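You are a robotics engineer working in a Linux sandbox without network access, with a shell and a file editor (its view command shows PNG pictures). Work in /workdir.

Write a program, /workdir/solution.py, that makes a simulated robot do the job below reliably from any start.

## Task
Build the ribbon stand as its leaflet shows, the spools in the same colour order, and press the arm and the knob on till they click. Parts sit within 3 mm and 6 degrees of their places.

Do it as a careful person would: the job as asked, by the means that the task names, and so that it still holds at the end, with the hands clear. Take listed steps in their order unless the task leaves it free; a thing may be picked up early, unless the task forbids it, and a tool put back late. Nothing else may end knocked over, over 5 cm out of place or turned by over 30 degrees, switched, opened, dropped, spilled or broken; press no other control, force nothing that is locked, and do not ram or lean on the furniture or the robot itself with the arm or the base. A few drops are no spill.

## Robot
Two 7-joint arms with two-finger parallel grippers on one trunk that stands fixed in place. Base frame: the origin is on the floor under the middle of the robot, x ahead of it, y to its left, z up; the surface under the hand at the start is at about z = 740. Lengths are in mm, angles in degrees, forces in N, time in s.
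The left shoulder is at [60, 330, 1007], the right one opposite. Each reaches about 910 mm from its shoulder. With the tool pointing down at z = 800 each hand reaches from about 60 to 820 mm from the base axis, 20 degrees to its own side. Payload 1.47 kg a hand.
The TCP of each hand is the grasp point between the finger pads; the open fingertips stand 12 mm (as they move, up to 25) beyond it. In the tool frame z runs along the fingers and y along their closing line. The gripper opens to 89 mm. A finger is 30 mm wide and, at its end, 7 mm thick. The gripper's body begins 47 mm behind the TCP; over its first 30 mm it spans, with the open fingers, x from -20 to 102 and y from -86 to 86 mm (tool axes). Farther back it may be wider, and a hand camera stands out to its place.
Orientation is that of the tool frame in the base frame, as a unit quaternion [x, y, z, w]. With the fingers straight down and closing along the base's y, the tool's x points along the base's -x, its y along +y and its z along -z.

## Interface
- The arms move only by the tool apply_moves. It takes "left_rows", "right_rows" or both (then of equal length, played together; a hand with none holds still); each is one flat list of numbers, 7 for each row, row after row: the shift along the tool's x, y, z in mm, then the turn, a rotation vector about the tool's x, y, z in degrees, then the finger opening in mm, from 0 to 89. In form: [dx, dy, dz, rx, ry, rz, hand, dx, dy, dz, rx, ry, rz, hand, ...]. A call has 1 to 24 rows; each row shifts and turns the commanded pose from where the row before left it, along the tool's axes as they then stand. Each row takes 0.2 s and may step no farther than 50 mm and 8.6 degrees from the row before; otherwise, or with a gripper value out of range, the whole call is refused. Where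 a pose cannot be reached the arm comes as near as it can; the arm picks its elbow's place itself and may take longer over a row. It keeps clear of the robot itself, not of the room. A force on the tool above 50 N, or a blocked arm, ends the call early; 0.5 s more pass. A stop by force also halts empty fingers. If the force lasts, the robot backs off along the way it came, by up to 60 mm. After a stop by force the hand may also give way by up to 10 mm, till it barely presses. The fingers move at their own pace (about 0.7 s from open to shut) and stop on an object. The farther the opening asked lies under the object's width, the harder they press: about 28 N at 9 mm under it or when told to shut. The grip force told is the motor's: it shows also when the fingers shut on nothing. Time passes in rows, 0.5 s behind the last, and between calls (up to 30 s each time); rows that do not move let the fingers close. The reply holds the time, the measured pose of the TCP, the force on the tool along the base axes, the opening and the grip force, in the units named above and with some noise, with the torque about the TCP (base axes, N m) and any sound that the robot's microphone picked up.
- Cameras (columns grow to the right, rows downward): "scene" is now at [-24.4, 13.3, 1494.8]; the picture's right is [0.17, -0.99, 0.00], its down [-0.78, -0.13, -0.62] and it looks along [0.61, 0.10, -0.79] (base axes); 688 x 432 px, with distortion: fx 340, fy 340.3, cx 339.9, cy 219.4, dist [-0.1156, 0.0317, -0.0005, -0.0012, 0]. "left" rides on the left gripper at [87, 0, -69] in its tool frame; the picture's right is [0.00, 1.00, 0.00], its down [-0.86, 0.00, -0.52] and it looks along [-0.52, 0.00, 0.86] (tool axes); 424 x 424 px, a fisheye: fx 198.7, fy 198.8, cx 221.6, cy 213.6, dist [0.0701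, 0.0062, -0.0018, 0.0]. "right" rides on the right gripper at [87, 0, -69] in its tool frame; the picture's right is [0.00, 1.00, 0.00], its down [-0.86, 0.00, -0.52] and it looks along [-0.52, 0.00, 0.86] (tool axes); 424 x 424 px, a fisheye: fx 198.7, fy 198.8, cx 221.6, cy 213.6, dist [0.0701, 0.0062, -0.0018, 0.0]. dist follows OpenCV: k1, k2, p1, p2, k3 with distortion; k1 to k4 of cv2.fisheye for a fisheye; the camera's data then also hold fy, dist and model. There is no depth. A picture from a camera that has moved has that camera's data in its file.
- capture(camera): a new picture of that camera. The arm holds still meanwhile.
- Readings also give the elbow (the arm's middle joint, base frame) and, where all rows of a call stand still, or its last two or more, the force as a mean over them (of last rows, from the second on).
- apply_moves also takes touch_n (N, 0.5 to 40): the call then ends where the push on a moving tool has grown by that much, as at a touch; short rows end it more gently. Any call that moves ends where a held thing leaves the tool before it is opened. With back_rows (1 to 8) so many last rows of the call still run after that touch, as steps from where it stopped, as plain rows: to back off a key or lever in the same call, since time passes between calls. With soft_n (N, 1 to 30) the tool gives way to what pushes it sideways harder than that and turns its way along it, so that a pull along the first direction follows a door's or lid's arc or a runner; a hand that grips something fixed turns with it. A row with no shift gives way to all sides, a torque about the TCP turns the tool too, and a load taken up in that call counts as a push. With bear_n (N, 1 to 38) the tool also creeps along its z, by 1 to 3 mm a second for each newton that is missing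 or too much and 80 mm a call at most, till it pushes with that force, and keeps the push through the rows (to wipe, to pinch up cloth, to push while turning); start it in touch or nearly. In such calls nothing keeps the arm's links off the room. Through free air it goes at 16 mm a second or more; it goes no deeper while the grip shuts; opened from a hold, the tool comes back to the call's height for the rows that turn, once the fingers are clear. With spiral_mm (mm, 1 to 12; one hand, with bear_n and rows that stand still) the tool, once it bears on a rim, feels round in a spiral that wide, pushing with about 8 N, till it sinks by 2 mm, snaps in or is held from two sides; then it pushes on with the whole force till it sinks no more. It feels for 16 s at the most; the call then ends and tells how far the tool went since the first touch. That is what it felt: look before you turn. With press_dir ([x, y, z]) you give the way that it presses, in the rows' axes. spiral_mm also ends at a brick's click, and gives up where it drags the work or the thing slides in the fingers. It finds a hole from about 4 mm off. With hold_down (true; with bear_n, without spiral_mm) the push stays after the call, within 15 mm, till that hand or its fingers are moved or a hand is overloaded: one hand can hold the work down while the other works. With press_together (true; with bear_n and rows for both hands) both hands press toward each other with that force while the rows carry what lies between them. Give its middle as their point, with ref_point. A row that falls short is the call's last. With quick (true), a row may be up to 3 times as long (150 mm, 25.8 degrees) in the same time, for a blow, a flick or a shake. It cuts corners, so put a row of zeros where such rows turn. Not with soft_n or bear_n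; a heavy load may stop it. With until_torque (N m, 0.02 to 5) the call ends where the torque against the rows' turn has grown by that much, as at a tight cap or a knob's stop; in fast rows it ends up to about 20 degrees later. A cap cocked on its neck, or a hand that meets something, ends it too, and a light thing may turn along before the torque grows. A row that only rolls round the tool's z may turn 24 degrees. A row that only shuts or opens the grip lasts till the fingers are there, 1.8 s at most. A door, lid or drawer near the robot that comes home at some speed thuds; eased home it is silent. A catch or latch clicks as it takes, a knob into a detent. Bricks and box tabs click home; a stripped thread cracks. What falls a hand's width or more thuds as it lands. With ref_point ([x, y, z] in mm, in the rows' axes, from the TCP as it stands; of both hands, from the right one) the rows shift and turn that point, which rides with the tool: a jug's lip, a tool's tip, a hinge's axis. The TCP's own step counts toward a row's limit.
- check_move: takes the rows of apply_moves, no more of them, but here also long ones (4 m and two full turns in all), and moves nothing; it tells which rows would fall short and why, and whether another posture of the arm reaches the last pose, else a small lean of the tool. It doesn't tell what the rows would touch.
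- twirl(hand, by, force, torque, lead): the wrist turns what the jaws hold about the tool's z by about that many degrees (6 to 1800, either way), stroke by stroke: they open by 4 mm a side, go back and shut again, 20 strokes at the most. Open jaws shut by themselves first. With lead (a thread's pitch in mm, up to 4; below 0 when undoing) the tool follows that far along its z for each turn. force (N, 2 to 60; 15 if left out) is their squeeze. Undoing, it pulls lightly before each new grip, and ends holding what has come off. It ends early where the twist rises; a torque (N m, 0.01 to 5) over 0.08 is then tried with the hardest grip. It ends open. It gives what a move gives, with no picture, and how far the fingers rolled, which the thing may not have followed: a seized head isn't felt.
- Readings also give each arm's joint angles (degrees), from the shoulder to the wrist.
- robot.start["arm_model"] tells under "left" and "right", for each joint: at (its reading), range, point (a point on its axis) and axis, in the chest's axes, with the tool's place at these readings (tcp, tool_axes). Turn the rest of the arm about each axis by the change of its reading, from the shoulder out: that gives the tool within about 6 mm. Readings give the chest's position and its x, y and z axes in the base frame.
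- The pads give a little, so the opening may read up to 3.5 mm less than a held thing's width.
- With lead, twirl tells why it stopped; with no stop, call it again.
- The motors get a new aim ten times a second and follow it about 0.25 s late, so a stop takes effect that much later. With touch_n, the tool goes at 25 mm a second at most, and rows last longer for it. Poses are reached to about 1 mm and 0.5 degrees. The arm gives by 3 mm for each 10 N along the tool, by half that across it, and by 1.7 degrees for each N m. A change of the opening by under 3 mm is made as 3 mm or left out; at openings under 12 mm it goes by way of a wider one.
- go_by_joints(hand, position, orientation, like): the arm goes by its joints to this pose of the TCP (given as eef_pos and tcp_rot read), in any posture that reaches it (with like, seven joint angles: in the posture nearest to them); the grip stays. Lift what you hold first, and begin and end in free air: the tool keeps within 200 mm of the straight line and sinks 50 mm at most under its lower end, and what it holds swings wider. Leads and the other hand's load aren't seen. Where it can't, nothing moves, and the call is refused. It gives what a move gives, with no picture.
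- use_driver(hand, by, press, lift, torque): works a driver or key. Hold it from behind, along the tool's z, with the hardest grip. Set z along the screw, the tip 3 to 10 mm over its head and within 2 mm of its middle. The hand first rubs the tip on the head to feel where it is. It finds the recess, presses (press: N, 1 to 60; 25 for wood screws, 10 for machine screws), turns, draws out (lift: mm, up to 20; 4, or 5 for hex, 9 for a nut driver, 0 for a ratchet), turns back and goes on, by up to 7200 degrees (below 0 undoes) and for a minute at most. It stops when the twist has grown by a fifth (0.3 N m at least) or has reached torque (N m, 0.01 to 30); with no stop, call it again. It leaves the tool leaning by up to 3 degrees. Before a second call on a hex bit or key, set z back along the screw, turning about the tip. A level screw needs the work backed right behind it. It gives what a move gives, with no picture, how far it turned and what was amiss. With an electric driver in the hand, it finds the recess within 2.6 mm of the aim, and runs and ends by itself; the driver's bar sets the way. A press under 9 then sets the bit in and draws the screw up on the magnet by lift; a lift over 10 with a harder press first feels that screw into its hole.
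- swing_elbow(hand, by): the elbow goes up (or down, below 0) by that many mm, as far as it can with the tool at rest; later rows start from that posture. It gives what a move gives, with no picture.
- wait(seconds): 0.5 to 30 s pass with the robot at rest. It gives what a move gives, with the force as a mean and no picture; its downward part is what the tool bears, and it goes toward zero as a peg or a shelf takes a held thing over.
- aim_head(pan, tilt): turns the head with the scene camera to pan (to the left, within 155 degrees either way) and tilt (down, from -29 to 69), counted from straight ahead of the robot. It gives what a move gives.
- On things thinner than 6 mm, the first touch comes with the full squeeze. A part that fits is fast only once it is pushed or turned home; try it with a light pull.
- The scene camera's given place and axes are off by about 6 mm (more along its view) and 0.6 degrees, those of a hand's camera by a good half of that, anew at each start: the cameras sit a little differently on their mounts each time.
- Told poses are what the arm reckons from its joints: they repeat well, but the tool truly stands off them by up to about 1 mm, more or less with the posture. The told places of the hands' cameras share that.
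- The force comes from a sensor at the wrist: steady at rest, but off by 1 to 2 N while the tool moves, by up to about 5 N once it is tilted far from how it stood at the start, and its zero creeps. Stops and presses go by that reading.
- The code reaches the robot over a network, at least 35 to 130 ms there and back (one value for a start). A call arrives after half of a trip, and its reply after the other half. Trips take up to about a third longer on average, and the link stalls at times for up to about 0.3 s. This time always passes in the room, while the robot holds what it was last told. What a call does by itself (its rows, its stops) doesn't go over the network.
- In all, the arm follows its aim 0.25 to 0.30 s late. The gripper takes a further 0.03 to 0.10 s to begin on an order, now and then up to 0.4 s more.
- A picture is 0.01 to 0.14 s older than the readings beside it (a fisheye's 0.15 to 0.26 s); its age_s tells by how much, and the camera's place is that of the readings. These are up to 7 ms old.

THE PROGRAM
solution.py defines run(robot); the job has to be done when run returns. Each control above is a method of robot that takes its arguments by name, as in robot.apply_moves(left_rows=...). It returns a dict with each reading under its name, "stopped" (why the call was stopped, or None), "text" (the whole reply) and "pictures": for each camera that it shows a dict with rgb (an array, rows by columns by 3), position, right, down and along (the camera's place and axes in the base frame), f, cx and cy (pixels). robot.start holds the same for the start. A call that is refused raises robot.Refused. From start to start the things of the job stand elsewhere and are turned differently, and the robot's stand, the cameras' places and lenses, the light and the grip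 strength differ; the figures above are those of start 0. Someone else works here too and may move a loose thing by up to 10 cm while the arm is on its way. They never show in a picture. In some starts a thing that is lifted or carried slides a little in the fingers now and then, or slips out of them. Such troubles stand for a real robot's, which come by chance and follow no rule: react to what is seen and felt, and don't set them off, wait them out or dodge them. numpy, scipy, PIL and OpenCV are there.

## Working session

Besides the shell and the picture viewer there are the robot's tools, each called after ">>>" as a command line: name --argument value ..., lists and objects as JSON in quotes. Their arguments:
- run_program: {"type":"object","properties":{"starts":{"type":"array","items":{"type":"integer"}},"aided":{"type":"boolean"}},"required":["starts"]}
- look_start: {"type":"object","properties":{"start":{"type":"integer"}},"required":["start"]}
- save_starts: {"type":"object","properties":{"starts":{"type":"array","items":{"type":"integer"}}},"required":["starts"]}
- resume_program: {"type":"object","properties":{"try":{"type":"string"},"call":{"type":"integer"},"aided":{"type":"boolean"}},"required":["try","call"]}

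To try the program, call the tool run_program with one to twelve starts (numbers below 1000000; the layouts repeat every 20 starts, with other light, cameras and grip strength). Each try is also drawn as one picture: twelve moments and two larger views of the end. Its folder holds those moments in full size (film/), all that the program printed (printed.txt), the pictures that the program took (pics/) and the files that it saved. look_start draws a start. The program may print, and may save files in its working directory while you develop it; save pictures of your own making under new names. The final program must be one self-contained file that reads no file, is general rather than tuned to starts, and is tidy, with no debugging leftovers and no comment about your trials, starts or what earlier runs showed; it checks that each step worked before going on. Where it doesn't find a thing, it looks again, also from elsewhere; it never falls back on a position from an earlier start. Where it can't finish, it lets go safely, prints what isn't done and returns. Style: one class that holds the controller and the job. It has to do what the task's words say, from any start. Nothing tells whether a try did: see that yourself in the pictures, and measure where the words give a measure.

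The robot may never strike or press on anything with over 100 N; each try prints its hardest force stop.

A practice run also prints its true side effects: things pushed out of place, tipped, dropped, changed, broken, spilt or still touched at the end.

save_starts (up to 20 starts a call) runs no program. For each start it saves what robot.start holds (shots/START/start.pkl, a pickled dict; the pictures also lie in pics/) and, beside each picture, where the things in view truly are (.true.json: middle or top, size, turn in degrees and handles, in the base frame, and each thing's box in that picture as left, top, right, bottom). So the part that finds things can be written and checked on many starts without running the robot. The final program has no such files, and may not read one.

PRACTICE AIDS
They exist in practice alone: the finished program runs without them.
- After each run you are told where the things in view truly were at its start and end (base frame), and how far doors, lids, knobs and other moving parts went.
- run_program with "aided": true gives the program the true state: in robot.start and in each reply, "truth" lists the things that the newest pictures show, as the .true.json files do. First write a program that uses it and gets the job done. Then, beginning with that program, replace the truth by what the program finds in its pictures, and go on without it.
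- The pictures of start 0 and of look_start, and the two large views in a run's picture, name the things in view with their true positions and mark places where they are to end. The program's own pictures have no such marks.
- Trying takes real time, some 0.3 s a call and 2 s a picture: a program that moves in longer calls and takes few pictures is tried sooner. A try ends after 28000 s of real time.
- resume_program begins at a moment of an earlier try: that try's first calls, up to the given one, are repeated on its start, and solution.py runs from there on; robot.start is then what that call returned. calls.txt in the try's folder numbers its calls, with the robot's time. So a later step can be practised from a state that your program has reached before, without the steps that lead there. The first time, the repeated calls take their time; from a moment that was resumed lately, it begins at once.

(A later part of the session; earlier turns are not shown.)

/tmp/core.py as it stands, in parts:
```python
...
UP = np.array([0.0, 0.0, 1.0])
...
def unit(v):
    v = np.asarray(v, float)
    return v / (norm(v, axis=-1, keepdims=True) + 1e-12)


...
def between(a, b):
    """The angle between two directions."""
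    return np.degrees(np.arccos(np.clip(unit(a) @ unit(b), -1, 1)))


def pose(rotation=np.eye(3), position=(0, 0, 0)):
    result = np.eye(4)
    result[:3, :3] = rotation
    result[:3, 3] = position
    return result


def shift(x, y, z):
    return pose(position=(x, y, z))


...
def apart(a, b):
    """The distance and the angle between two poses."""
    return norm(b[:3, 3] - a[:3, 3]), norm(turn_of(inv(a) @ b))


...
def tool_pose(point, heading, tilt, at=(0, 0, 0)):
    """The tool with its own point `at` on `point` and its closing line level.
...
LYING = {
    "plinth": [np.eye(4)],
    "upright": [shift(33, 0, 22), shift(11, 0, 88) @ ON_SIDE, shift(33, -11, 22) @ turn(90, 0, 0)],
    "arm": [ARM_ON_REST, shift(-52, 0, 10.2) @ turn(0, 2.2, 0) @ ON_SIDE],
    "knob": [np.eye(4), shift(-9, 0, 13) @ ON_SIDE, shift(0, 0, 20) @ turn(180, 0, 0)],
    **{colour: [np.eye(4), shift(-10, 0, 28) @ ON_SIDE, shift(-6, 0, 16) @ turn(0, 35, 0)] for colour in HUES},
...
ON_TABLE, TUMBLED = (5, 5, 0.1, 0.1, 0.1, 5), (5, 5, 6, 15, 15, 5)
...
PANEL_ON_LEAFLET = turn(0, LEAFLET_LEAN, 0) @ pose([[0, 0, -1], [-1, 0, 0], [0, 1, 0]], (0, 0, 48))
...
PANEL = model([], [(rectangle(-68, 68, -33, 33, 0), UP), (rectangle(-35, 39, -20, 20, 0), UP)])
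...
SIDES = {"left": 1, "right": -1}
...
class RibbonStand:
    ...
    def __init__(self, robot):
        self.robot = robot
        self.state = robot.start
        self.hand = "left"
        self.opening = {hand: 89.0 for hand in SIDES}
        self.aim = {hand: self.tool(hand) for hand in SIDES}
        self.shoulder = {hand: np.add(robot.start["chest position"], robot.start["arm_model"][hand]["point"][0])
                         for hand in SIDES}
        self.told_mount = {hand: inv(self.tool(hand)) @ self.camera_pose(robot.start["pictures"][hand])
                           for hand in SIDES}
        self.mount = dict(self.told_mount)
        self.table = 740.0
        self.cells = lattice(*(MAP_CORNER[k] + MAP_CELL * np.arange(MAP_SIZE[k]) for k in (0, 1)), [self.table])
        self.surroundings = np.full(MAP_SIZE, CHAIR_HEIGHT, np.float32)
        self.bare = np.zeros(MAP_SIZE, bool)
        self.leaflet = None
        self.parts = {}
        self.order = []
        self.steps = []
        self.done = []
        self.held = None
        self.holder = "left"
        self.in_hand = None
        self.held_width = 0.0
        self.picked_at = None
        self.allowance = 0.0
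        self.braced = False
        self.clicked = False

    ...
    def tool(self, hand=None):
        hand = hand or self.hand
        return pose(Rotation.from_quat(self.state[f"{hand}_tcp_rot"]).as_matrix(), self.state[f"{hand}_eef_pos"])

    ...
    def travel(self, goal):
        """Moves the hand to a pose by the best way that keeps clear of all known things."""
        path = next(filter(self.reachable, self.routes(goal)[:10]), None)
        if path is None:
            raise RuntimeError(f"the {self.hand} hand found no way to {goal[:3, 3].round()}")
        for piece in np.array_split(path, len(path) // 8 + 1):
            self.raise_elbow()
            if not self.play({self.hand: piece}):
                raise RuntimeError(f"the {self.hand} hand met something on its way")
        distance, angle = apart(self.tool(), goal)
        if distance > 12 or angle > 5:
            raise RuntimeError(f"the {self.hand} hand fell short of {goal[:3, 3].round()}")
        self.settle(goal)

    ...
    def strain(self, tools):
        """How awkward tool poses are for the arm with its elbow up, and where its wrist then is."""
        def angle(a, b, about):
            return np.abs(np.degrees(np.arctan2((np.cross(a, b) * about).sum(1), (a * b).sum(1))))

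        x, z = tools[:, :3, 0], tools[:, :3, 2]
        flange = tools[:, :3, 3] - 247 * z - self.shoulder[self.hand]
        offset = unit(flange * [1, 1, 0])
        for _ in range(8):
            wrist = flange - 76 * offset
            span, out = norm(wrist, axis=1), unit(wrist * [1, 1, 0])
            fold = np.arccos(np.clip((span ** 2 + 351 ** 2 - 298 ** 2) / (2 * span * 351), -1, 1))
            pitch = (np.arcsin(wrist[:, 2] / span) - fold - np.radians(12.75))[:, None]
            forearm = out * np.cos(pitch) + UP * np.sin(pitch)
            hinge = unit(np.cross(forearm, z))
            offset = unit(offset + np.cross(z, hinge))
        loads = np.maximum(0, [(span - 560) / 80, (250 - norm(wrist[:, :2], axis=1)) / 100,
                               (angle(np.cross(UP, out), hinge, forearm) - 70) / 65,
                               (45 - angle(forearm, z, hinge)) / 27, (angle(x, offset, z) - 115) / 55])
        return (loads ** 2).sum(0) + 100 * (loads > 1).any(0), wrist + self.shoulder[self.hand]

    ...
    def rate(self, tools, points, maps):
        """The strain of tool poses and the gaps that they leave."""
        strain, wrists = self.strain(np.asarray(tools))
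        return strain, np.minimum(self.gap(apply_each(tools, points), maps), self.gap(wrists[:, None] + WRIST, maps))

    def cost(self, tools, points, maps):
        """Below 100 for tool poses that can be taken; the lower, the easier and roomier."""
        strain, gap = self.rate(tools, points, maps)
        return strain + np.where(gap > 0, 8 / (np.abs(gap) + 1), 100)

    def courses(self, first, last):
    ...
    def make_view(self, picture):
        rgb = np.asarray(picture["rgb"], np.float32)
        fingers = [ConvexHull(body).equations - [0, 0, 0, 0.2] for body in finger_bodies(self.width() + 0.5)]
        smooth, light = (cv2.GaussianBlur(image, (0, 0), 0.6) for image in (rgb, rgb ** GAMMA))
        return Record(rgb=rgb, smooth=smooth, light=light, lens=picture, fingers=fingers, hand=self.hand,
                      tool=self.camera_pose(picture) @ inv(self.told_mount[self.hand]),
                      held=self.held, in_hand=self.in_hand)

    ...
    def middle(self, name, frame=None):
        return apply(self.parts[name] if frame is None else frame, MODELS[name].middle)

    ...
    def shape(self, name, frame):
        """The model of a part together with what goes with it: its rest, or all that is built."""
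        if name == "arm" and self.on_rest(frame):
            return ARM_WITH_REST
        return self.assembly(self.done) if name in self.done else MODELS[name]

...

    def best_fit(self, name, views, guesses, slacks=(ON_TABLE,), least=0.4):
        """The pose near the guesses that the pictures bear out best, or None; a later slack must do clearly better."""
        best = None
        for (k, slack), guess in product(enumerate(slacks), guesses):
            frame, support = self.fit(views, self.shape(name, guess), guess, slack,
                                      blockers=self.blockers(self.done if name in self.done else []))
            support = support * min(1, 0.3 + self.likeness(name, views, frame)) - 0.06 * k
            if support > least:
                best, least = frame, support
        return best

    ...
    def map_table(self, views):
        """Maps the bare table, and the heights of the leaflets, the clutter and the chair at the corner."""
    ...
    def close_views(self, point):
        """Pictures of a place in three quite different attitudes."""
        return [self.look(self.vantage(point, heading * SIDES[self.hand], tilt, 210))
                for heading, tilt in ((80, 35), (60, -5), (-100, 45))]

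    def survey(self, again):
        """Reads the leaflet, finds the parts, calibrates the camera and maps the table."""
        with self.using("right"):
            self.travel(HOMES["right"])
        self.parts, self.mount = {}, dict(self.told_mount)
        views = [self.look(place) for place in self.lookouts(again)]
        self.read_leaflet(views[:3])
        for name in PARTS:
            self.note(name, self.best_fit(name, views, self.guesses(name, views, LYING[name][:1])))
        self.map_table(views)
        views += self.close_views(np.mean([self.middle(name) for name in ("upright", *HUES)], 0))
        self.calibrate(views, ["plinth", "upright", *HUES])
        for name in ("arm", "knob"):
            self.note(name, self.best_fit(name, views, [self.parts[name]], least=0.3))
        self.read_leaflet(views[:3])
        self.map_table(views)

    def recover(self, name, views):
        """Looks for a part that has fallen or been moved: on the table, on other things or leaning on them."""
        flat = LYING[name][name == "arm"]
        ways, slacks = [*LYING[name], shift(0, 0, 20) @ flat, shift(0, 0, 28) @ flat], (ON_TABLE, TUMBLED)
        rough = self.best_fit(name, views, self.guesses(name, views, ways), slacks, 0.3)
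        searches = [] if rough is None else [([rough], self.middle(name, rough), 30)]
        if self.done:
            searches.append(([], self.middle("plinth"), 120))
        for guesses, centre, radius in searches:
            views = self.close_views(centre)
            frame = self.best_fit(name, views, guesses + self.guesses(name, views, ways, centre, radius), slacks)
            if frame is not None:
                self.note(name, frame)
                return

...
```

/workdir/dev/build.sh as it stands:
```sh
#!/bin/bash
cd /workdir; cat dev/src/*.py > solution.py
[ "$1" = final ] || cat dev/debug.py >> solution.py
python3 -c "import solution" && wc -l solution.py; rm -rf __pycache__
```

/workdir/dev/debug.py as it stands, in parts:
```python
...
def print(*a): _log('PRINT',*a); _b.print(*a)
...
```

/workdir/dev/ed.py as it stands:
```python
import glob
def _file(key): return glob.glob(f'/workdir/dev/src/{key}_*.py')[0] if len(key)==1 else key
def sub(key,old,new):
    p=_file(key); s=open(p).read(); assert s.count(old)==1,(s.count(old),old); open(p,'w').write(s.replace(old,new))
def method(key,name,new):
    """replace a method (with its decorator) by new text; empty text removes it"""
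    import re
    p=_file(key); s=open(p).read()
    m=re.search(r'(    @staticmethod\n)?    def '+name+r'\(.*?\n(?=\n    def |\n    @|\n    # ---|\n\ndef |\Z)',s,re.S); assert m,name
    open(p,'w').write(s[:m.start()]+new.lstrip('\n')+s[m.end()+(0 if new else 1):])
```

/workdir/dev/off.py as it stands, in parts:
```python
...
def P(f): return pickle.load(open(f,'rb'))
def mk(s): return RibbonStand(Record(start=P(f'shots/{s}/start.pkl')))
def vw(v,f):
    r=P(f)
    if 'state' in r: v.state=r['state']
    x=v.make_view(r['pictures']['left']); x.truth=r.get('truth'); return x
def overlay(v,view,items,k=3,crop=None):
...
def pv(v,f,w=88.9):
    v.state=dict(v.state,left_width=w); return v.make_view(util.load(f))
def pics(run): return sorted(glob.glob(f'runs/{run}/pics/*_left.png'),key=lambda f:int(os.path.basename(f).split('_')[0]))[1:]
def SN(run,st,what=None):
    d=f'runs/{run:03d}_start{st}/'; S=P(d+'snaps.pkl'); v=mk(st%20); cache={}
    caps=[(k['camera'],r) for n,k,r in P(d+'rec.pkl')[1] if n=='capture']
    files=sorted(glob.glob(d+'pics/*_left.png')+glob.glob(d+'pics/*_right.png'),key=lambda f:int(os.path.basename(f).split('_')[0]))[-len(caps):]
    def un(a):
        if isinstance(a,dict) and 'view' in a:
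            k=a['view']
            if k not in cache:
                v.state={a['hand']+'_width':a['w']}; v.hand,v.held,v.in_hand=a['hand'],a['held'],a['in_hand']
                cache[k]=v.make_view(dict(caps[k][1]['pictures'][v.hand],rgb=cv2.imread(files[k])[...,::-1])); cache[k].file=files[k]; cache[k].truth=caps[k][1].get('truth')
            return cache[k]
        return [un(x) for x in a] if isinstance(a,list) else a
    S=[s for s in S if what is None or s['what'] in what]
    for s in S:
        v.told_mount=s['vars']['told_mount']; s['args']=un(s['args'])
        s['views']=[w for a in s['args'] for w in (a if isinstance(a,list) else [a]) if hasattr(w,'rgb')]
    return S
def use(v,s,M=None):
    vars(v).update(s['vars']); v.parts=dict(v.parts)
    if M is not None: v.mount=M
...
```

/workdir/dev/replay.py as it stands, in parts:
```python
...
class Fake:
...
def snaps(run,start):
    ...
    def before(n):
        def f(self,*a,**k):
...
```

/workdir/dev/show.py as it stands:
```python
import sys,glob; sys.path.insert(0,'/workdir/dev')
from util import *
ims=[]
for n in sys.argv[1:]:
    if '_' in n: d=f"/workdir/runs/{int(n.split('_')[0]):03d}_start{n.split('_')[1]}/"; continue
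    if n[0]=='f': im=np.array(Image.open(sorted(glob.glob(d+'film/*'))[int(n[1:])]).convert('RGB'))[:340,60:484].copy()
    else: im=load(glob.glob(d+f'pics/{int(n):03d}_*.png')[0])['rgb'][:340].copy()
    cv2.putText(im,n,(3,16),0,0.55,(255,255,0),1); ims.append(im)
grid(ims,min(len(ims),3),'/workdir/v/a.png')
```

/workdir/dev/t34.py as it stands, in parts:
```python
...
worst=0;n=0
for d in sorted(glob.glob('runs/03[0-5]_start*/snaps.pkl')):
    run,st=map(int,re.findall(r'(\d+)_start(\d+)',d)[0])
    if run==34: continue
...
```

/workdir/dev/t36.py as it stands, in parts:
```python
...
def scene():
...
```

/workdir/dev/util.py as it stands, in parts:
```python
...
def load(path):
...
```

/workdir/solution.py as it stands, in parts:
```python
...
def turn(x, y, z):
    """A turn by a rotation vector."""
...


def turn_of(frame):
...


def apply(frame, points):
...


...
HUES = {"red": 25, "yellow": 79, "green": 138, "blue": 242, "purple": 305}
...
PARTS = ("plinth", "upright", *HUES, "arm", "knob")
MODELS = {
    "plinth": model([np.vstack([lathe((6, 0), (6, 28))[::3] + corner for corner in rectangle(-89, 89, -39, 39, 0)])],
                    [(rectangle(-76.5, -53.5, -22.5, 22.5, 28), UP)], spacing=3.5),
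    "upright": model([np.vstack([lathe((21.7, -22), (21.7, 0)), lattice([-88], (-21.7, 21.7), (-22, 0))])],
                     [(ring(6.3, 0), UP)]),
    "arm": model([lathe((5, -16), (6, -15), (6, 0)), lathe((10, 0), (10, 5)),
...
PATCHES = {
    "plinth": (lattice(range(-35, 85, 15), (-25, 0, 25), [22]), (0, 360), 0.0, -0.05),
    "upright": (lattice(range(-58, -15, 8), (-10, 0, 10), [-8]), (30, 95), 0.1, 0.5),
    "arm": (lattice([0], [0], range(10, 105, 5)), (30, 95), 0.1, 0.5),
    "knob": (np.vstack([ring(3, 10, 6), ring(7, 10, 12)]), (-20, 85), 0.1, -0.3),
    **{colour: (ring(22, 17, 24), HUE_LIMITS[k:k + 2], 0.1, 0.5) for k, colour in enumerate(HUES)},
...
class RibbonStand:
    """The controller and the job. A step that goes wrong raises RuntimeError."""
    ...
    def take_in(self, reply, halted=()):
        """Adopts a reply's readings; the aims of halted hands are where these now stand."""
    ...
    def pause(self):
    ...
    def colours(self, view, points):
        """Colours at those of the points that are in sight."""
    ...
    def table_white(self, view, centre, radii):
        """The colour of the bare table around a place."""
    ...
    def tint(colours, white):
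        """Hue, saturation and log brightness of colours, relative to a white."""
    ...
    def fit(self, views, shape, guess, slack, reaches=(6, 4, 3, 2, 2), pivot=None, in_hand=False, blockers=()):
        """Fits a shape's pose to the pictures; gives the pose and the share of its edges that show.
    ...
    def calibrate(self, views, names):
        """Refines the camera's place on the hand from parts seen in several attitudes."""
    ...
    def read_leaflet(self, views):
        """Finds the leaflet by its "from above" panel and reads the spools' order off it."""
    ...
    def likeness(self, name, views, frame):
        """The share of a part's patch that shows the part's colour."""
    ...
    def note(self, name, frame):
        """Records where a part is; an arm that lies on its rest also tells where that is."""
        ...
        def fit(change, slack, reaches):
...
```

```bash
cd /workdir/dev; python3 - <<'EOF' 2>&1 | cut -c1-170
from off import *
v=mk(9)
def resid(tools,hand='left'):
    x,z=tools[:,:3,0],tools[:,:3,2]; flange=tools[:,:3,3]-247*z-v.shoulder[hand]; offset=unit(flange*[1,1,0])
    for _ in range(8):
        wrist=flange-76*offset; span,out=norm(wrist,axis=1),unit(wrist*[1,1,0])
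        fold=np.arccos(np.clip((span**2+351**2-298**2)/(2*span*351),-1,1)); pitch=(np.arcsin(wrist[:,2]/span)-fold-np.radians(12.75))[:,None]
        forearm=out*np.cos(pitch)+UP*np.sin(pitch); hinge=unit(np.cross(forearm,z)); offset=unit(offset+np.cross(z,hinge))
    return norm(offset-np.cross(z,hinge),axis=1)
zs=np.arange(820,821.6,.1); T=np.array([tool_pose((445,329.4,z),0,25) for z in zs])
for z,s,r in zip(zs,v.strain(T)[0],resid(T)): print(f'{z:.1f}:{s:.1f}/{r:.2f}',end=' ' if round(z*10)%8!=7 else '\n')
for hand in SIDES:
    used=[]
    for f in glob.glob('runs/03[0-5]_start*/rec.pkl'):
        used+=[pose(Rotation.from_quat(r[hand+'_tcp_rot']).as_matrix(),r[hand+'_eef_pos']) for n,k,r in P(f)[1] if isinstance(r,dict) and hand+'_rows' in k and n=='apply_moves']
    v.hand=hand; T=np.array(used); r=resid(T,hand)[v.strain(T)[0]<100]
    print('\n',hand,'poses really taken',len(r),'residual pct 50/99/99.9/max',np.percentile(r,[50,99,99.9,100]).round(3))
v.hand='left'; g=np.random.default_rng(0)
T=np.array([tool_pose(g.uniform([280,-150,750],[800,560,1050]),g.uniform(-180,180),g.uniform(-50,70)) for _ in range(150000)])
r=resid(T)[v.strain(T)[0]<100]; print(len(r),np.histogram(r,[0,.02,.05,.1,.15,.2,.3,.5,2])[0])
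EOF
```

```text
820.0:0.9/0.83 820.1:0.9/0.83 820.2:0.9/0.83 820.3:0.9/0.83 820.4:0.9/0.83 820.5:0.9/0.84 820.6:0.9/0.85 820.7:1.0/0.87
820.8:101.1/0.90 820.9:101.2/0.95 821.0:101.7/1.03 821.1:102.8/1.12 821.2:104.0/1.26 821.3:104.5/1.31 821.4:104.8/1.34 821.5:105.0/1.35
821.6:105.1/1.36 
 left poses really taken 25922 residual pct 50/99/99.9/max [0.001 0.002 0.003 0.004]

 right poses really taken 3500 residual pct 50/99/99.9/max [0.001 0.002 0.002 0.002]
100093 [100093      0      0      0      0      0      0      0]
```

```bash
cd /workdir/dev; python3 - <<'EOF'
from ed import *
sub('b','''                               (45 - angle(forearm, z, hinge)) / 27, (angle(x, offset, z) - 115) / 55])
''','''                               (45 - angle(forearm, z, hinge)) / 27, (angle(x, offset, z) - 115) / 55, unsettled])
''')
sub('b','''            offset = unit(offset + np.cross(z, hinge))
''','''            offset = unit(offset + np.cross(z, hinge))
        unsettled = norm(offset - np.cross(z, hinge), axis=1) / 0.1
''')
sub('b','''        self.allowance = 0.0
''','''        self.missed = []
        self.allowance = 0.0
''')
sub('b','''        if path is None:
            raise''','''        if path is None:
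            self.missed.append(goal)
            raise''')
sub('b','''        if distance > 12 or angle > 5:
            raise''','''        if distance > 12 or angle > 5:
            self.missed.append(goal)
            raise''')
sub('b','''        """Below 100 for tool poses that can be taken; the lower, the easier and roomier."""
        strain, gap = self.rate(tools, points, maps)
        return strain + np.where(gap > 0, 8 / (np.abs(gap) + 1), 100)
''','''        """Below 100 for tool poses that can be taken; low for easy, roomy ones that were not missed before."""
        strain, gap = self.rate(tools, points, maps)
        misses = sum((np.abs(tools - goal) < (0.1, 0.1, 0.1, 20)).all((1, 2)) for goal in self.missed)
        return strain + np.where(gap > 0, 8 / (np.abs(gap) + 1), 100) + 2 * misses
''')
sub('d','''    def best_fit(self, name, views, guesses, slacks=(ON_TABLE,), least=0.4):
        """The pose near the guesses that the pictures bear out best, or None; a later slack must do clearly better."""
        best = None
        for (k, slack), guess in product(enumerate(slacks), guesses):
''','''    def best_fit(self, name, views, guesses, tumbled=(), least=0.4):
        """The pose near the guesses that the pictures bear out best, or None; a tumbled one must do clearly better."""
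        best = None
        for guess, slack in (*product(guesses, [ON_TABLE]), *product(tumbled, [TUMBLED])):
''')
sub('d','- 0.06 * k','- 0.06 * (slack == TUMBLED)')
sub('d','''        ways, slacks = [*LYING[name], shift(0, 0, 20) @ flat, shift(0, 0, 28) @ flat], (ON_TABLE, TUMBLED)
        rough = self.best_fit(name, views, self.guesses(name, views, ways), slacks, 0.3)
''','''        ways = [*LYING[name], shift(0, 0, 20) @ flat, shift(0, 0, 28) @ flat]
        guesses = self.guesses(name, views, ways)
        rough = self.best_fit(name, views, guesses, guesses, 0.3)
''')
sub('d','''        for guesses, centre, radius in searches:
            views = self.close_views(centre)
            frame = self.best_fit(name, views, guesses + self.guesses(name, views, ways, centre, radius), slacks)
''','''        for hints, centre, radius in searches:
            views = self.close_views(centre)
            guesses = self.guesses(name, views, ways, centre, radius)
            frame = self.best_fit(name, views, guesses, hints + guesses)
''')
EOF
grep -n "best_fit(" src/*.py | cut -c1-170
cat > t37.py <<'EOF'
"""regression of recover on the recorded pictures"""
from off import *
import re
for d in sorted(glob.glob('runs/03[0-5]_start*/snaps.pkl')):
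    run,st=map(int,re.findall(r'(\d+)_start(\d+)',d)[0])
    if run==34 or not any(s['what']=='recover' for s in P(d)): continue
    calls=P(d.replace('snaps','rec'))[1]; caps=[(i,k['camera'],r) for i,(n,k,r) in enumerate(calls) if n=='capture']
    files=sorted(glob.glob(d[:-9]+'pics/*_left.png')+glob.glob(d[:-9]+'pics/*_right.png'),key=lambda f:int(os.path.basename(f).split('_')[0]))[-len(caps):]
    v=mk(st%20)
    for s in SN(run,st,['recover']):
        name,views=s['args']; use(v,s); old=s.get('after',{}).get(name)
        k=[j for j,c in enumerate(caps) if c[0]>=s['n']]
        def near(c):
            out=[]
            for _ in range(3):
                j=k.pop(0); v.state=caps[j][2]; out.append(v.make_view(dict(caps[j][2]['pictures'][caps[j][1]],rgb=cv2.imread(files[j])[...,::-1])))
            return out
        v.close_views=near; v.recover(name,views); new=v.parts.get(name)
        print(run,st,name,*((None,new is None) if old is None or new is None else ('z',v.middle(name,old)[2].round(1),'->',v.middle(name)[2].round(1),'d',norm(v.middle(name,old)-v.middle(name)).round(1),'ang',round(between(old[:3,2],new[:3,2])))),flush=True)
EOF
timeout 560 python3 t37.py 2>&1 | head -50 | cut -c1-120
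```

```text
src/d_finding.py:106:    def best_fit(self, name, views, guesses, tumbled=(), least=0.4):
src/d_finding.py:188:            self.note(name, self.best_fit(name, views, self.guesses(name, views, LYING[name][:1])))
src/d_finding.py:193:            self.note(name, self.best_fit(name, views, [self.parts[name]], least=0.3))
src/d_finding.py:202:        rough = self.best_fit(name, views, guesses, guesses, 0.3)
src/d_finding.py:209:            frame = self.best_fit(name, views, guesses, hints + guesses)
src/e_handling.py:111:            frame = self.best_fit(name, [view], [frame, *(guess for guess in guesses if apart(guess, before)[1] < 90)])
src/f_job.py:373:            self.carry(self.done, self.best_fit("plinth", views, [self.parts["plinth"], *guesses], least=-1))
src/f_job.py:375:            frame = self.best_fit(name, views, [guess], least=0.55)
Traceback (most recent call last):
  File "/workdir/dev/t37.py", line 18, in <module>
    v.close_views=near; v.recover(name,views); new=v.parts.get(name)
                        ~~~~~~~~~^^^^^^^^^^^^
  File "/tmp/core.py", line 958, in recover
    views = self.close_views(centre)
  File "/workdir/dev/t37.py", line 16, in near
    j=k.pop(0); v.state=caps[j][2]; out.append(v.make_view(dict(caps[j][2]['pictures'][caps[j][1]],rgb=cv2.imread(files[
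                                               ~~~~~~~~~~~^^^^^^^^^^^^^^^^^^^^^^^^^^^^^^^^^^^^^^^^^^^^^^^^^^^^^^^^^^^^^^
  File "/tmp/core.py", line 582, in make_view
    fingers = [ConvexHull(body).equations - [0, 0, 0, 0.2] for body in finger_bodies(self.width() + 0.5)]
                                                                                     ~~~~~~~~~~^^
  File "/tmp/core.py", line 333, in width
    return self.state[f"{self.hand}_width"]
           ~~~~~~~~~~^^^^^^^^^^^^^^^^^^^^^^
KeyError: 'left_width'
```

```bash
cd /workdir; (cd dev; python3 t36.py 2>&1 | grep found); python3 - <<'EOF'
import glob,os,json,numpy as np
for run,a,b in (('037_start89',84,112),('037_start93',9,30)):
    fs=sorted(glob.glob(f'runs/{run}/pics/*_left.json'),key=lambda f:int(os.path.basename(f).split('_')[0]))
    print(run,' '.join(f"{os.path.basename(f).split('_')[0]}:{','.join(map(str,np.round(json.load(open(f))['position']).astype(int)))}" for f in fs[a:b]))
EOF
```

```text
found [491.2 325.7 749.9] z axis [ 0.  0. -1.]
found [491.2 325.5 749.9] z axis [-0.  0. -1.]
037_start89 995:660,146,989 1000:663,167,992 1032:610,370,1158 1038:610,170,1159 1047:590,1,1159 1054:557,37,1143 1060:557,266,1143 1072:511,194,958 1081:580,317,930 1094:545,288,948 1105:663,147,992 1117:529,223,948 1125:527,223,878 1129:527,223,879 1143:604,338,884 1164:603,341,877 1170:603,344,877 1199:662,174,989 1207:513,149,950 1212:513,148,880 1216:513,148,880 1256:490,330,1174 1262:489,130,1174 1272:468,-40,1174 1279:436,-3,1158 1287:437,227,1158 1295:515,189,962 1304:583,314,935
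037_start93 119:609,369,1159 128:609,170,1159 138:589,0,1159 145:556,37,1143 153:556,267,1143 164:524,238,957 171:583,365,931 184:542,341,948 197:678,40,914 202:677,40,844 207:677,40,844 236:580,-16,983 247:564,78,883 254:565,78,813 261:565,78,883 266:565,123,871 271:564,123,801 276:564,123,801 286:579,95,997 296:579,-29,991 331:637,-59,971
```

```bash
cd /workdir/dev; sed -i 's/v.state=caps\[j\]\[2\];/v.state=calls[caps[j][0]-1][2];/' t37.py; (timeout 1500 python3 t37.py > /tmp/t37.out 2>&1 &) ; cd ..; python3 - <<'EOF'
import glob,os,json,numpy as np
for run,a,b in (('037_start89',70,86),('037_start93',0,10)):
    fs=sorted(glob.glob(f'runs/{run}/pics/*_left.json'),key=lambda f:int(os.path.basename(f).split('_')[0]))
    print(run,' '.join(f"{os.path.basename(f).split('_')[0]}:{','.join(map(str,np.round(json.load(open(f))['position']).astype(int)))}" for f in fs[a:b]))
EOF
python3 dev/show.py 37_89 960 995 1000 1032 1072 1105 37_93 119 128 145
```

```text
037_start89 806:603,324,874 835:673,98,1028 846:667,366,948 854:668,364,878 858:668,364,878 871:602,325,876 881:602,327,874 910:661,118,990 920:460,342,948 926:461,341,878 931:462,341,878 941:603,329,877 951:604,332,872 960:602,335,874 995:660,146,989 1000:663,167,992
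037_start93 000:386,304,1064 020:490,370,1129 029:490,170,1129 036:469,0,1129 062:549,329,1144 070:549,129,1144 080:529,-40,1144 090:496,-3,1128 097:497,227,1128 119:609,369,1159
```

View /workdir/v/a.png

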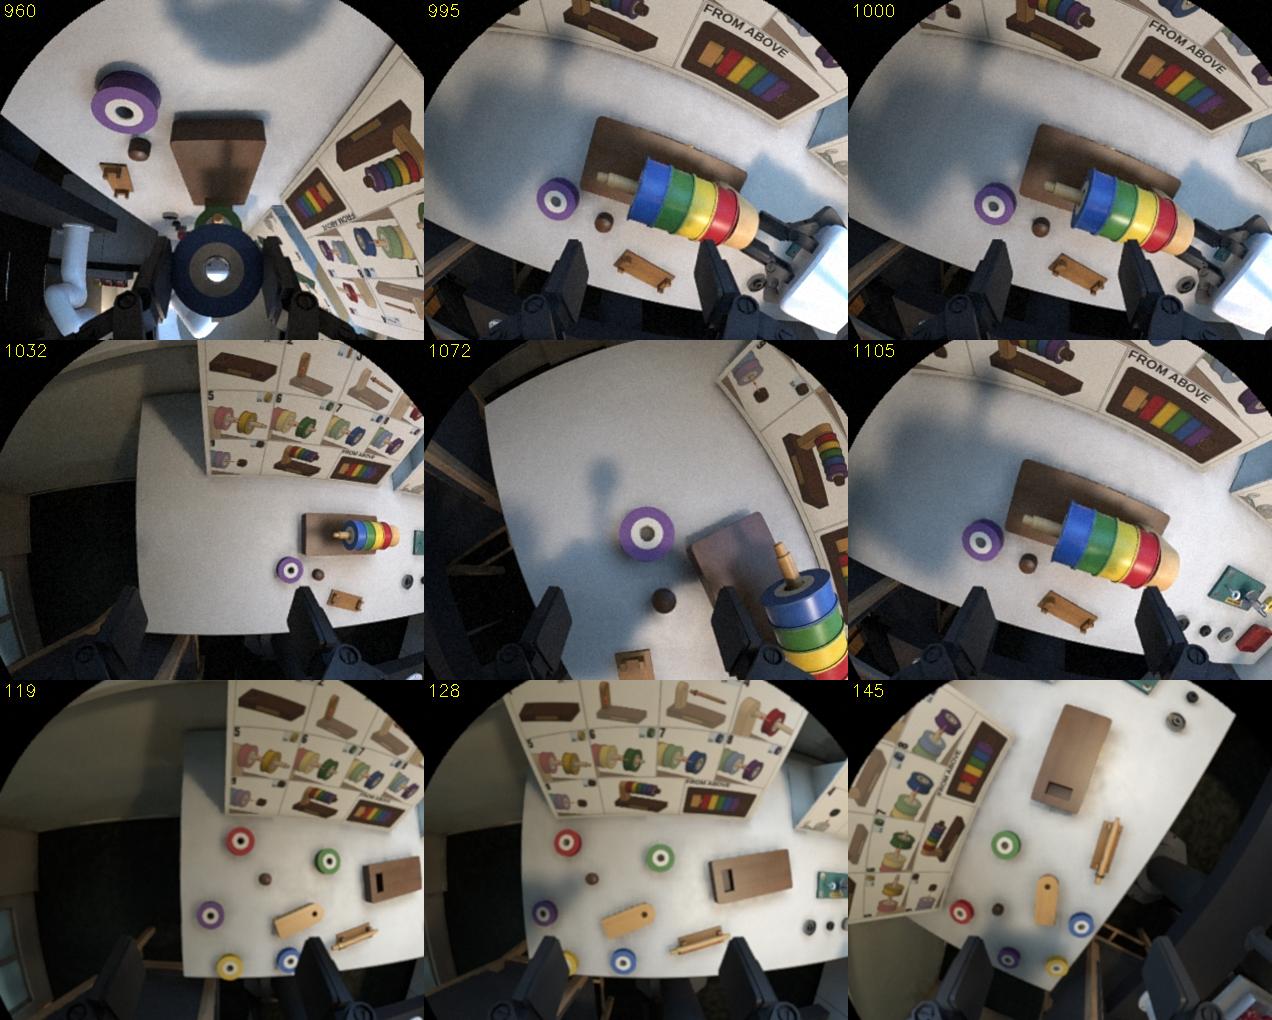

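```bash
cd /workdir/dev; cat > t38.py <<'EOF'
from off import *
v=mk(13); fs=pics('037_start93')
for a,b in ((0,3),(3,8),(8,13)):
    views=[pv(v,f) for f in fs[a:b]]; v.parts={}; v.read_leaflet(views[:3])
    v.note('plinth',v.best_fit('plinth',views,v.guesses('plinth',views,LYING['plinth'][:1])))
    G=v.guesses('upright',views,LYING['upright'][:1])
    t=shift(513,201,740)@turn(0,0,113+180)@LYING['upright'][0]; f,s=v.fit(views,MODELS['upright'],t,ON_TABLE)
    print('guesses',len(G),'true-start fit',v.middle('upright',f).round(),round(s,2),'like',round(v.likeness('upright',views,f),2),'single',[round(v.fit([w],MODELS['upright'],f,ON_TABLE)[1],2) for w in views])
    print('   best',[(v.middle('upright',r[0]).round().tolist(),round(r[1],2)) for r in sorted((v.fit(views,MODELS['upright'],g,ON_TABLE) for g in G),key=lambda r:-r[1])[:2]])
    for w in views[:3]:
        p=apply(f,PATCHES['upright'][0]); h,sa,l=v.tint(v.colours(w,p),v.table_white(w,p.mean(0),(36,50,70,100))); print('   hue',np.median(h).round(),'sat',np.median(sa).round(2),'light',np.median(l).round(2),end=';')
    print()
views+=[pv(v,f) for f in fs[13:16]]
for n in PARTS[1:]: v.note(n,v.best_fit(n,views[:5],v.guesses(n,views[:5],LYING[n][:1])))
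v.calibrate(views,["plinth","upright",*HUES]); M=inv(v.told_mount['left'])@v.mount['left']; print('mount error',M[:3,3].round(1),turn_of(M).round(2))
import json
print(' '.join(f"{os.path.basename(f).split('_')[0]}:{int(json.load(open(f[:-3]+'json'))['position'][2])}" for f in pics('037_start89')[:60]))
EOF
python3 t38.py 2>&1 | sed 's/np.float64//g' | cut -c1-620 | head -20; cat /tmp/t37.out | cut -c1-80
```

```text
guesses 24 true-start fit [516. 203. 751.] 0.4 like 0.96 single [(0.67), (0.77), (0.65)]
   best [([516.0, 208.0, 751.0], (0.4)), ([516.0, 204.0, 751.0], (0.4))]
   hue 64.0 sat 0.31 light -0.01;   hue 65.0 sat 0.5 light -0.19;   hue 66.0 sat 0.54 light -0.21;
guesses 40 true-start fit [516. 200. 751.] 0.39 like 0.98 single [(0.64), (0.72), (0.71), (0.7), (0.77)]
   best [([470.0, 46.0, 751.0], (0.4)), ([470.0, 45.0, 751.0], (0.4))]
   hue 64.0 sat 0.36 light -0.05;   hue 66.0 sat 0.52 light -0.21;   hue 64.0 sat 0.56 light -0.18;
guesses 40 true-start fit [513. 199. 751.] 0.44 like 0.98 single [(0.78), (0.71), (0.69), (0.75), (0.73)]
   best [([513.0, 199.0, 751.0], (0.44)), ([513.0, 199.0, 751.0], (0.44))]
   hue 64.0 sat 0.38 light -0.11;   hue 67.0 sat 0.53 light -0.21;   hue 71.0 sat 0.46 light -0.42;
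mount error [-0.  -1.9  8.6] [-0.23  0.41 -0.39]
017:1128 024:1128 030:1128 039:956 049:930 065:948 080:913 086:843 090:842 116:1129 126:1129 136:1128 147:960 154:933 169:951 179:913 187:843 191:843 216:970 224:904 233:834 237:834 265:949 270:879 275:879 301:1144 307:1143 316:1144 322:1127 328:1127 340:961 348:933 361:952 373:975 380:948 393:966 406:948 413:956 422:929 433:948 445:959 450:889 454:889 473:941 480:871 484:871 499:949 507:926 532:988 539:940 565:998 574:880 580:810 584:810 600:934 619:927 657:992 686:993 695:948 700:878
30 24 plinth z 753.9 -> 753.9 d 0.0 ang 0
30 25 purple z 765.1 -> 765.4 d 0.4 ang 0
30 27 plinth z 753.9 -> 753.9 d 0.0 ang 0
30 27 upright z 759.1 -> 759.2 d 0.2 ang 1
30 27 plinth z 753.9 -> 753.9 d 0.0 ang 0
30 27 plinth z 753.8 -> 753.8 d 0.0 ang 0
30 27 upright z 750.8 -> 750.8 d 0.2 ang 0
31 43 plinth z 753.9 -> 753.9 d 0.0 ang 0
31 43 upright z 750.9 -> 750.9 d 0.0 ang 0
31 43 plinth z 753.9 -> 753.9 d 0.0 ang 0
31 43 upright z 750.9 -> 750.9 d 0.0 ang 0
31 43 purple z 767.9 -> 767.9 d 0.0 ang 0
31 46 blue z 749.9 -> 749.9 d 0.0 ang 0
31 47 plinth z 753.9 -> 753.9 d 0.0 ang 0
31 47 plinth z 753.9 -> 753.9 d 0.0 ang 0
```

```bash
cd /workdir/dev; nproc; python3 - <<'EOF'
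from ed import *
sub('d','''    def survey(self, again):
''','''    def find_parts(self, names, views, least):
        """Finds parts that lie in their usual way anywhere on the table."""
        for name in names:
            self.note(name, self.best_fit(name, views, self.guesses(name, views, LYING[name][:1]), least=least))

    def survey(self, again):
''')
sub('d','''        for name in PARTS:
            self.note(name, self.best_fit(name, views, self.guesses(name, views, LYING[name][:1])))
        self.map_table(views)
''','''        self.find_parts(HUES, views, 0.15)
        self.calibrate(views, HUES)
        self.find_parts(PARTS, views, 0.4)
        self.map_table(views)
''')
EOF
cat > t39.py <<'EOF'
"""survey regression on recorded lookouts: supports before/after the early calibration"""
import os; os.environ['OMP_NUM_THREADS']=os.environ['OPENBLAS_NUM_THREADS']='1'
from off import *
from multiprocessing import Pool
cv2.setNumThreads(0)
def one(a):
    d,extra=a; st=int(d.split('start')[1]); v=mk(st%20); V=[pv(v,f) for f in pics(d)[:3]]
    for w in V: w.tool=w.tool@v.told_mount['left']@shift(0,0,extra)@inv(v.told_mount['left'])
    try:
        v.read_leaflet(V); pan=v.fit(V,PANEL,v.leaflet@PANEL_ON_LEAFLET,(8,8,.1,.1,.1,4))[1]
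        v.find_parts(HUES,V,0.15); v.calibrate(V,HUES); v.find_parts(PARTS,V,0.4)
    except RuntimeError as e: return d,extra,str(e)
    sup=lambda:[v.fit(V,v.shape(n,v.parts[n]),v.parts[n],ON_TABLE)[1] for n in PARTS]
    new=sup(); z=(inv(v.told_mount['left'])@v.mount['left'])[2,3]; v.mount=dict(v.told_mount); old=sup()
    ref=P(f'dev/surv/{st%20}.pkl')['parts']
    return d,extra,z,pan,old,new,max(norm(v.middle(n)-v.middle(n,ref[n])) for n in PARTS),max(apart(v.parts[n],ref[n])[1] for n in('plinth','upright','arm')),v.order==list(HUES)
if __name__=='__main__':
    D=[os.path.basename(d) for d in sorted(glob.glob('runs/03[12567]_start*'))]
    jobs=[(d,0) for d in D] if len(sys.argv)<2 else [('037_start93',-e) for e in (3,6,9)]+[(d,e) for d in D[::9] for e in (-12,12)]
    R=Pool(int(os.environ.get('J',3))).map(one,jobs); ok=[r for r in R if len(r)>3]
    print('failed',[r for r in R if len(r)==3]); print(len(ok),'ok; order',all(r[8] for r in ok),'worst place',max(r[6] for r in ok).round(1),'angle',max(r[7] for r in ok).round(1))
    print(PARTS); print('old min',np.min([r[4] for r in ok],0).round(2)); print('new min',np.min([r[5] for r in ok],0).round(2))
    print('mount z',np.percentile([r[2] for r in ok],[0,10,50,90,100]).round(1),'panel',[(round(float(r[3]),2),round(float(r[2]))) for r in sorted(ok,key=lambda r:r[3])[:6]])
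EOF
timeout 570 python3 t39.py 2>&1 | tail -12 | cut -c1-400
```

```text
2
```

```bash
cd /workdir; python3 dev/show.py 37_89 307 373 393; tail -n +16 /tmp/t37.out | cut -c1-70
```

```text
31 47 blue z 749.9 -> 749.9 d 0.0 ang 0
31 48 plinth z 752.4 -> 752.4 d 0.0 ang 0
31 49 knob z 752.9 -> 752.9 d 0.0 ang 0
31 49 knob z 749.9 -> 749.9 d 0.0 ang 0
31 49 knob z 752.9 -> 752.9 d 0.0 ang 0
32 40 knob z 753.0 -> 753.0 d 0.0 ang 0
32 44 knob z 752.8 -> 752.8 d 0.0 ang 0
32 45 purple z 764.1 -> 764.1 d 0.0 ang 0
32 58 plinth z 753.9 -> 753.9 d 0.0 ang 0
32 58 plinth z 753.9 -> 753.9 d 0.0 ang 0
32 58 plinth z 754.0 -> 754.0 d 0.0 ang 0
32 58 plinth z 753.9 -> 753.9 d 0.0 ang 0
32 58 plinth z 754.0 -> 754.0 d 0.0 ang 0
32 58 plinth z 754.0 -> 754.0 d 0.0 ang 0
32 58 plinth z 753.9 -> 753.9 d 0.0 ang 0
32 58 plinth z 754.0 -> 754.0 d 0.0 ang 0
```

View /workdir/v/a.png

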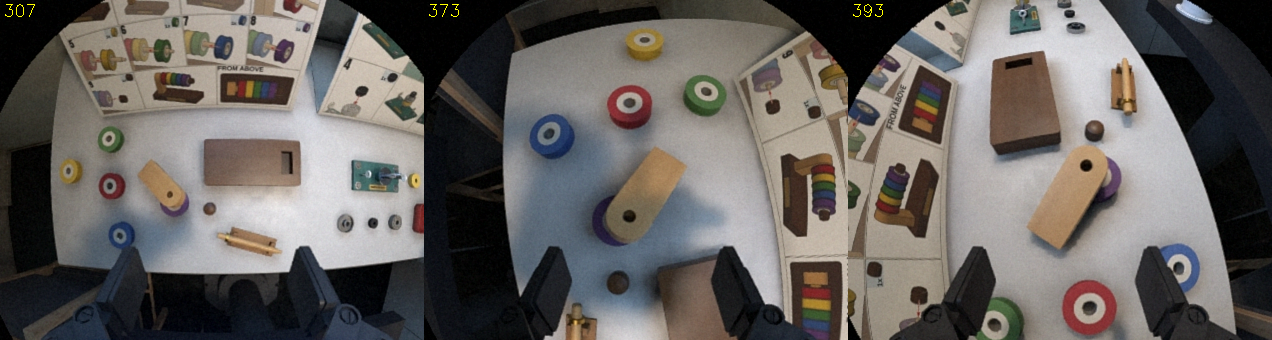

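```bash
cd /workdir/dev; pgrep -af "t3[79].py" | cut -c1-80; tail -n +32 /tmp/t37.out | grep -v "32 58" | cut -c1-70; J=2 python3 t39.py > /tmp/t39.out 2>&1; J=2 python3 t39.py x > /tmp/t39x.out 2>&1; cut -c1-400 /tmp/t39.out /tmp/t39x.out
```

```text
35 62 yellow z 749.9 -> 749.9 d 0.0 ang 0
35 65 yellow z 750.1 -> 750.1 d 0.0 ang 0
35 65 blue z 750.2 -> 750.2 d 0.0 ang 0
35 65 purple z 750.1 -> 750.1 d 0.0 ang 0
35 66 knob z 753.0 -> 753.0 d 0.0 ang 0
35 67 knob z 749.9 -> 749.9 d 0.0 ang 0
35 67 knob z 750.0 -> 750.0 d 0.0 ang 0
35 70 plinth z 753.8 -> 753.8 d 0.0 ang 0
Still running in the background as job /tmp/bash_jobs.1000/1475e39c1221 (pid 12460).
```

```bash
for i in $(seq 55); do [ -f /tmp/bash_jobs.1000/1475e39c1221/rc ] && break; sleep 10; done; cat /tmp/bash_jobs.1000/1475e39c1221/rc 2>&1; cut -c1-400 /tmp/t39.out /tmp/t39x.out 2>&1 | head -20
```

```text
0
failed [('031_start47', 0, 'the purple is not in sight')]
53 ok; order True worst place 10.5 angle 0.9
('plinth', 'upright', 'red', 'yellow', 'green', 'blue', 'purple', 'arm', 'knob')
old min [0.58 0.4  0.52 0.49 0.55 0.53 0.51 0.45 0.53]
new min [0.78 0.69 0.81 0.77 0.8  0.61 0.72 0.55 0.89]
mount z [-6.5 -4.5 -0.4  4.6  8.4] panel [(0.53, 8), (0.58, 6), (0.58, 6), (0.6, 5), (0.6, 6), (0.62, 8)]
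failed []
15 ok; order True worst place 7.8 angle 0.4
('plinth', 'upright', 'red', 'yellow', 'green', 'blue', 'purple', 'arm', 'knob')
old min [0.37 0.32 0.4  0.39 0.41 0.4  0.43 0.38 0.41]
new min [0.72 0.61 0.77 0.68 0.77 0.54 0.75 0.54 0.79]
mount z [-14.  -12.7   7.1  13.3  16.3] panel [(0.42, 13), (0.46, 16), (0.46, 13), (0.5, 11), (0.53, 7), (0.55, 7)]
```

```bash
cd /workdir; awk '$4=="capture"{n++} n==130{print}' runs/037_start89/calls.txt | awk '{printf "%s:%s ",$1,$4}'; echo; timeout 400 python3 dev/fake.py 4 9 13 2>&1 | cut -c1-150; cat > dev/mk89.py <<'EOF'
import sys; sys.path.insert(0,'/workdir/dev')
from t36 import *
import zlib,base64
v=scene(); st={k:getattr(v,k) for k in ('mount','told_mount','table','surroundings','bare','leaflet','parts','order','steps','done')}
start=P('shots/9/start.pkl'); start['pictures']={c:{k:x for k,x in p.items() if k!='rgb'} for c,p in start['pictures'].items()}
code=src+open('dev/debug.py').read()+f'''
import zlib as _z, base64 as _64
_whole=RibbonStand.run
def _go(self):
    vars(self).update(_pickle.loads(_z.decompress(_64.b64decode({base64.b64encode(zlib.compress(pickle.dumps(st)))!r})))); self.pause(); self.take_in(self.state,['left','right']); _whole(self)
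RibbonStand.run=_go
_run0=run
def run(robot):
    robot.start=dict(_pickle.loads(_64.b64decode({base64.b64encode(pickle.dumps(start))!r})))
    _run0(robot)
'''
open('/workdir/solution.py','w').write(code)
EOF
python3 dev/mk89.py; wc -l solution.py
```

```text
1413:capture 1414:apply_moves 1415:check_move 1416:apply_moves 1417:apply_moves 1418:apply_moves 1419:wait 1420:apply_moves 1421:check_move 1422:apply_moves 1423:apply_moves 1424:apply_moves 1425:check_move 1426:apply_moves 1427:apply_moves 1428:apply_moves 1429:apply_moves 1430:apply_moves 1431:apply_moves 1432:apply_moves 1433:apply_moves 1434:check_move 1435:apply_moves 1436:apply_moves 1437:apply_moves 1438:wait 
4 MOVEr:p0 r:3.4,245/367 y:3.1,182/307 g:3.0,210/300 b:3.2,215/275 p:3.3,345/407 k:2.9,154/245 8 s
9 MOVEl:p-0 MOVEl:u-0 r:2.9,113/209 y:3.2,268/330 g:3.0,131/228 b:3.0,203/292 p:3.0,103/187 k:3.3,304/427 9 s
13 MOVEl:p-0 r:3.2,218/279 y:3.2,283/345 g:4.3,0/176 b:3.1,216/278 p:3.2,258/318 k:2.8,92/182 8 s
1700 solution.py
```

>>> resume_program --try "037_start89" --call 1438 --aided false

```text
start 89: the program ran to its end; ended at 2162 s after 336 calls; force stops 0; side effects: none; picture: runs/038_start89/film.png
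truly, at the start (base frame, mm): ribbon stand plinth middle [622.0, 4.0, 754.0], turned -106.0 degrees; ribbon stand upright middle [644.0, 261.0, 751.0], turned 159.0 degrees; satin ribbon spool middle [565.0, 360.0, 750.0], turned 49.0 degrees; satin ribbon spool middle [605.0, 474.0, 750.0], turned 114.0 degrees; satin ribbon spool middle [667.0, 365.0, 750.0], turned 119.0 degrees; satin ribbon spool middle [460.0, 342.0, 750.0], turned -56.0 degrees; satin ribbon spool middle [531.0, 221.0, 750.0], turned 93.0 degrees; ribbon stand arm middle [445.0, 68.0, 760.0], turned -16.0 degrees; ribbon stand knob middle [515.0, 149.0, 750.0], turned -87.0 degrees; dowel rest middle [445.0, 62.0, 750.0], turned -106.0 degrees; pressure cup middle [482.0, -155.0, 747.0], turned -90.0 degrees; waxer thumb nut middle [482.0, -235.0, 747.0], turned -90.0 degrees; worn wax ring middle [482.0, -315.0, 748.0], turned -90.0 degrees; ribbon stand leaflet middle [821.0, 185.0, 873.0], turned -90.0 degrees
truly, at the end (base frame, mm): ribbon stand plinth middle [606.0, 119.0, 754.0], turned 90.0 degrees; ribbon stand upright middle [606.0, 54.0, 803.0], turned -90.0 degrees; satin ribbon spool middle [606.0, 82.0, 834.0], turned -1.0 degrees; satin ribbon spool middle [606.0, 102.0, 833.0], turned -34.0 degrees; satin ribbon spool middle [606.0, 122.0, 832.0], turned -179.0 degrees; satin ribbon spool middle [606.0, 142.0, 832.0], turned 4.0 degrees; satin ribbon spool middle [606.0, 164.0, 831.0], turned 171.0 degrees; ribbon stand knob middle [606.0, 188.0, 832.0], turned 156.0 degrees; scrap tray middle [492.0, -445.0, 753.0], turned -90.0 degrees; worn wax ring middle [482.0, -315.0, 748.0], turned -90.0 degrees; waxer thumb nut middle [482.0, -235.0, 747.0], turned -90.0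 degrees; new wax ring middle [592.0, -385.0, 748.0], turned -90.0 degrees; pressure cup middle [482.0, -155.0, 747.0], turned -90.0 degrees; dowel rest middle [445.0, 62.0, 750.0], turned -106.0 degrees
The ribbon stand is built.
done ['plinth', 'upright', 'arm', 'red', 'yellow', 'green', 'blue', 'purple', 'knob'] calls 336 cpu 56
```

```bash
cd /workdir; dev/L 38 89 | sed -n '/== build knob/,$p' | grep -E "move_part|stand sup|braced|feed|press|snap|force|inspect|push_home|!" | cut -c1-110 | head -30; bash dev/build.sh final; awk 'length>120' solution.py | wc -l; grep -cE "pickle|truth|open\(" solution.py; md5sum solution.py; rm -rf dev/src_039; cp -r dev/src dev/src_039
```

```text
 92 move_part knob . t 1884.00
 138 move_part knob . t 1946.30
 218 stand sup 0.69 moved [-2.07,0.17,-1.96] lean 2.09 
 232 braced [604.6,3.6,837.8]/[90,60] [-1,-3.3,0.2]
 238 stand sup 0.72 moved [0.78,2.58,0.22] lean 1.97 
 239 braced [604.9,7,838.1]/[90,60] [-0.9,-3,0.3]
 247 stand sup 0.76 moved [-0.05,2.68,-0] lean 1.97 
 248 braced [604.3,10.1,838.3]/[90,60] [0.1,-3.3,0.9]
 260 feed True [0,0.05] 4.93 [2.2,-0.1,-0.1]
 260 press 12.00 t 2079.60
 280 stand sup 0.62 moved [0.49,4.19,0.07] lean 1.88 
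 280 inspect knob short 3.50 sup [0.71] allow 0.00 
 280 push_home knob 3.50 t 2099.80
 281 braced [604.9,14,838]/[90,60] [-1.6,-3.7,1.2]
 292 press 43.00 t 2112.30
 302 ! apply_moves None snap [605.5,212.5,844.5] 0.00
 302 force [1.9,17.3,0] [-4.4,-17.2,5.5]
 311 stand sup 0.65 moved [-0.3,2.81,0.02] lean 1.90 
 311 inspect knob short 1.62 sup [0.64] allow 0.00 
1603 solution.py
0
0
51fdfe046b5bac733bf7ba949d1e4e13  solution.py
```

```bash
cd /workdir; md5sum solution.py; cat dev/src_039/*.py | md5sum
```

```text
51fdfe046b5bac733bf7ba949d1e4e13  solution.py
51fdfe046b5bac733bf7ba949d1e4e13  -
```

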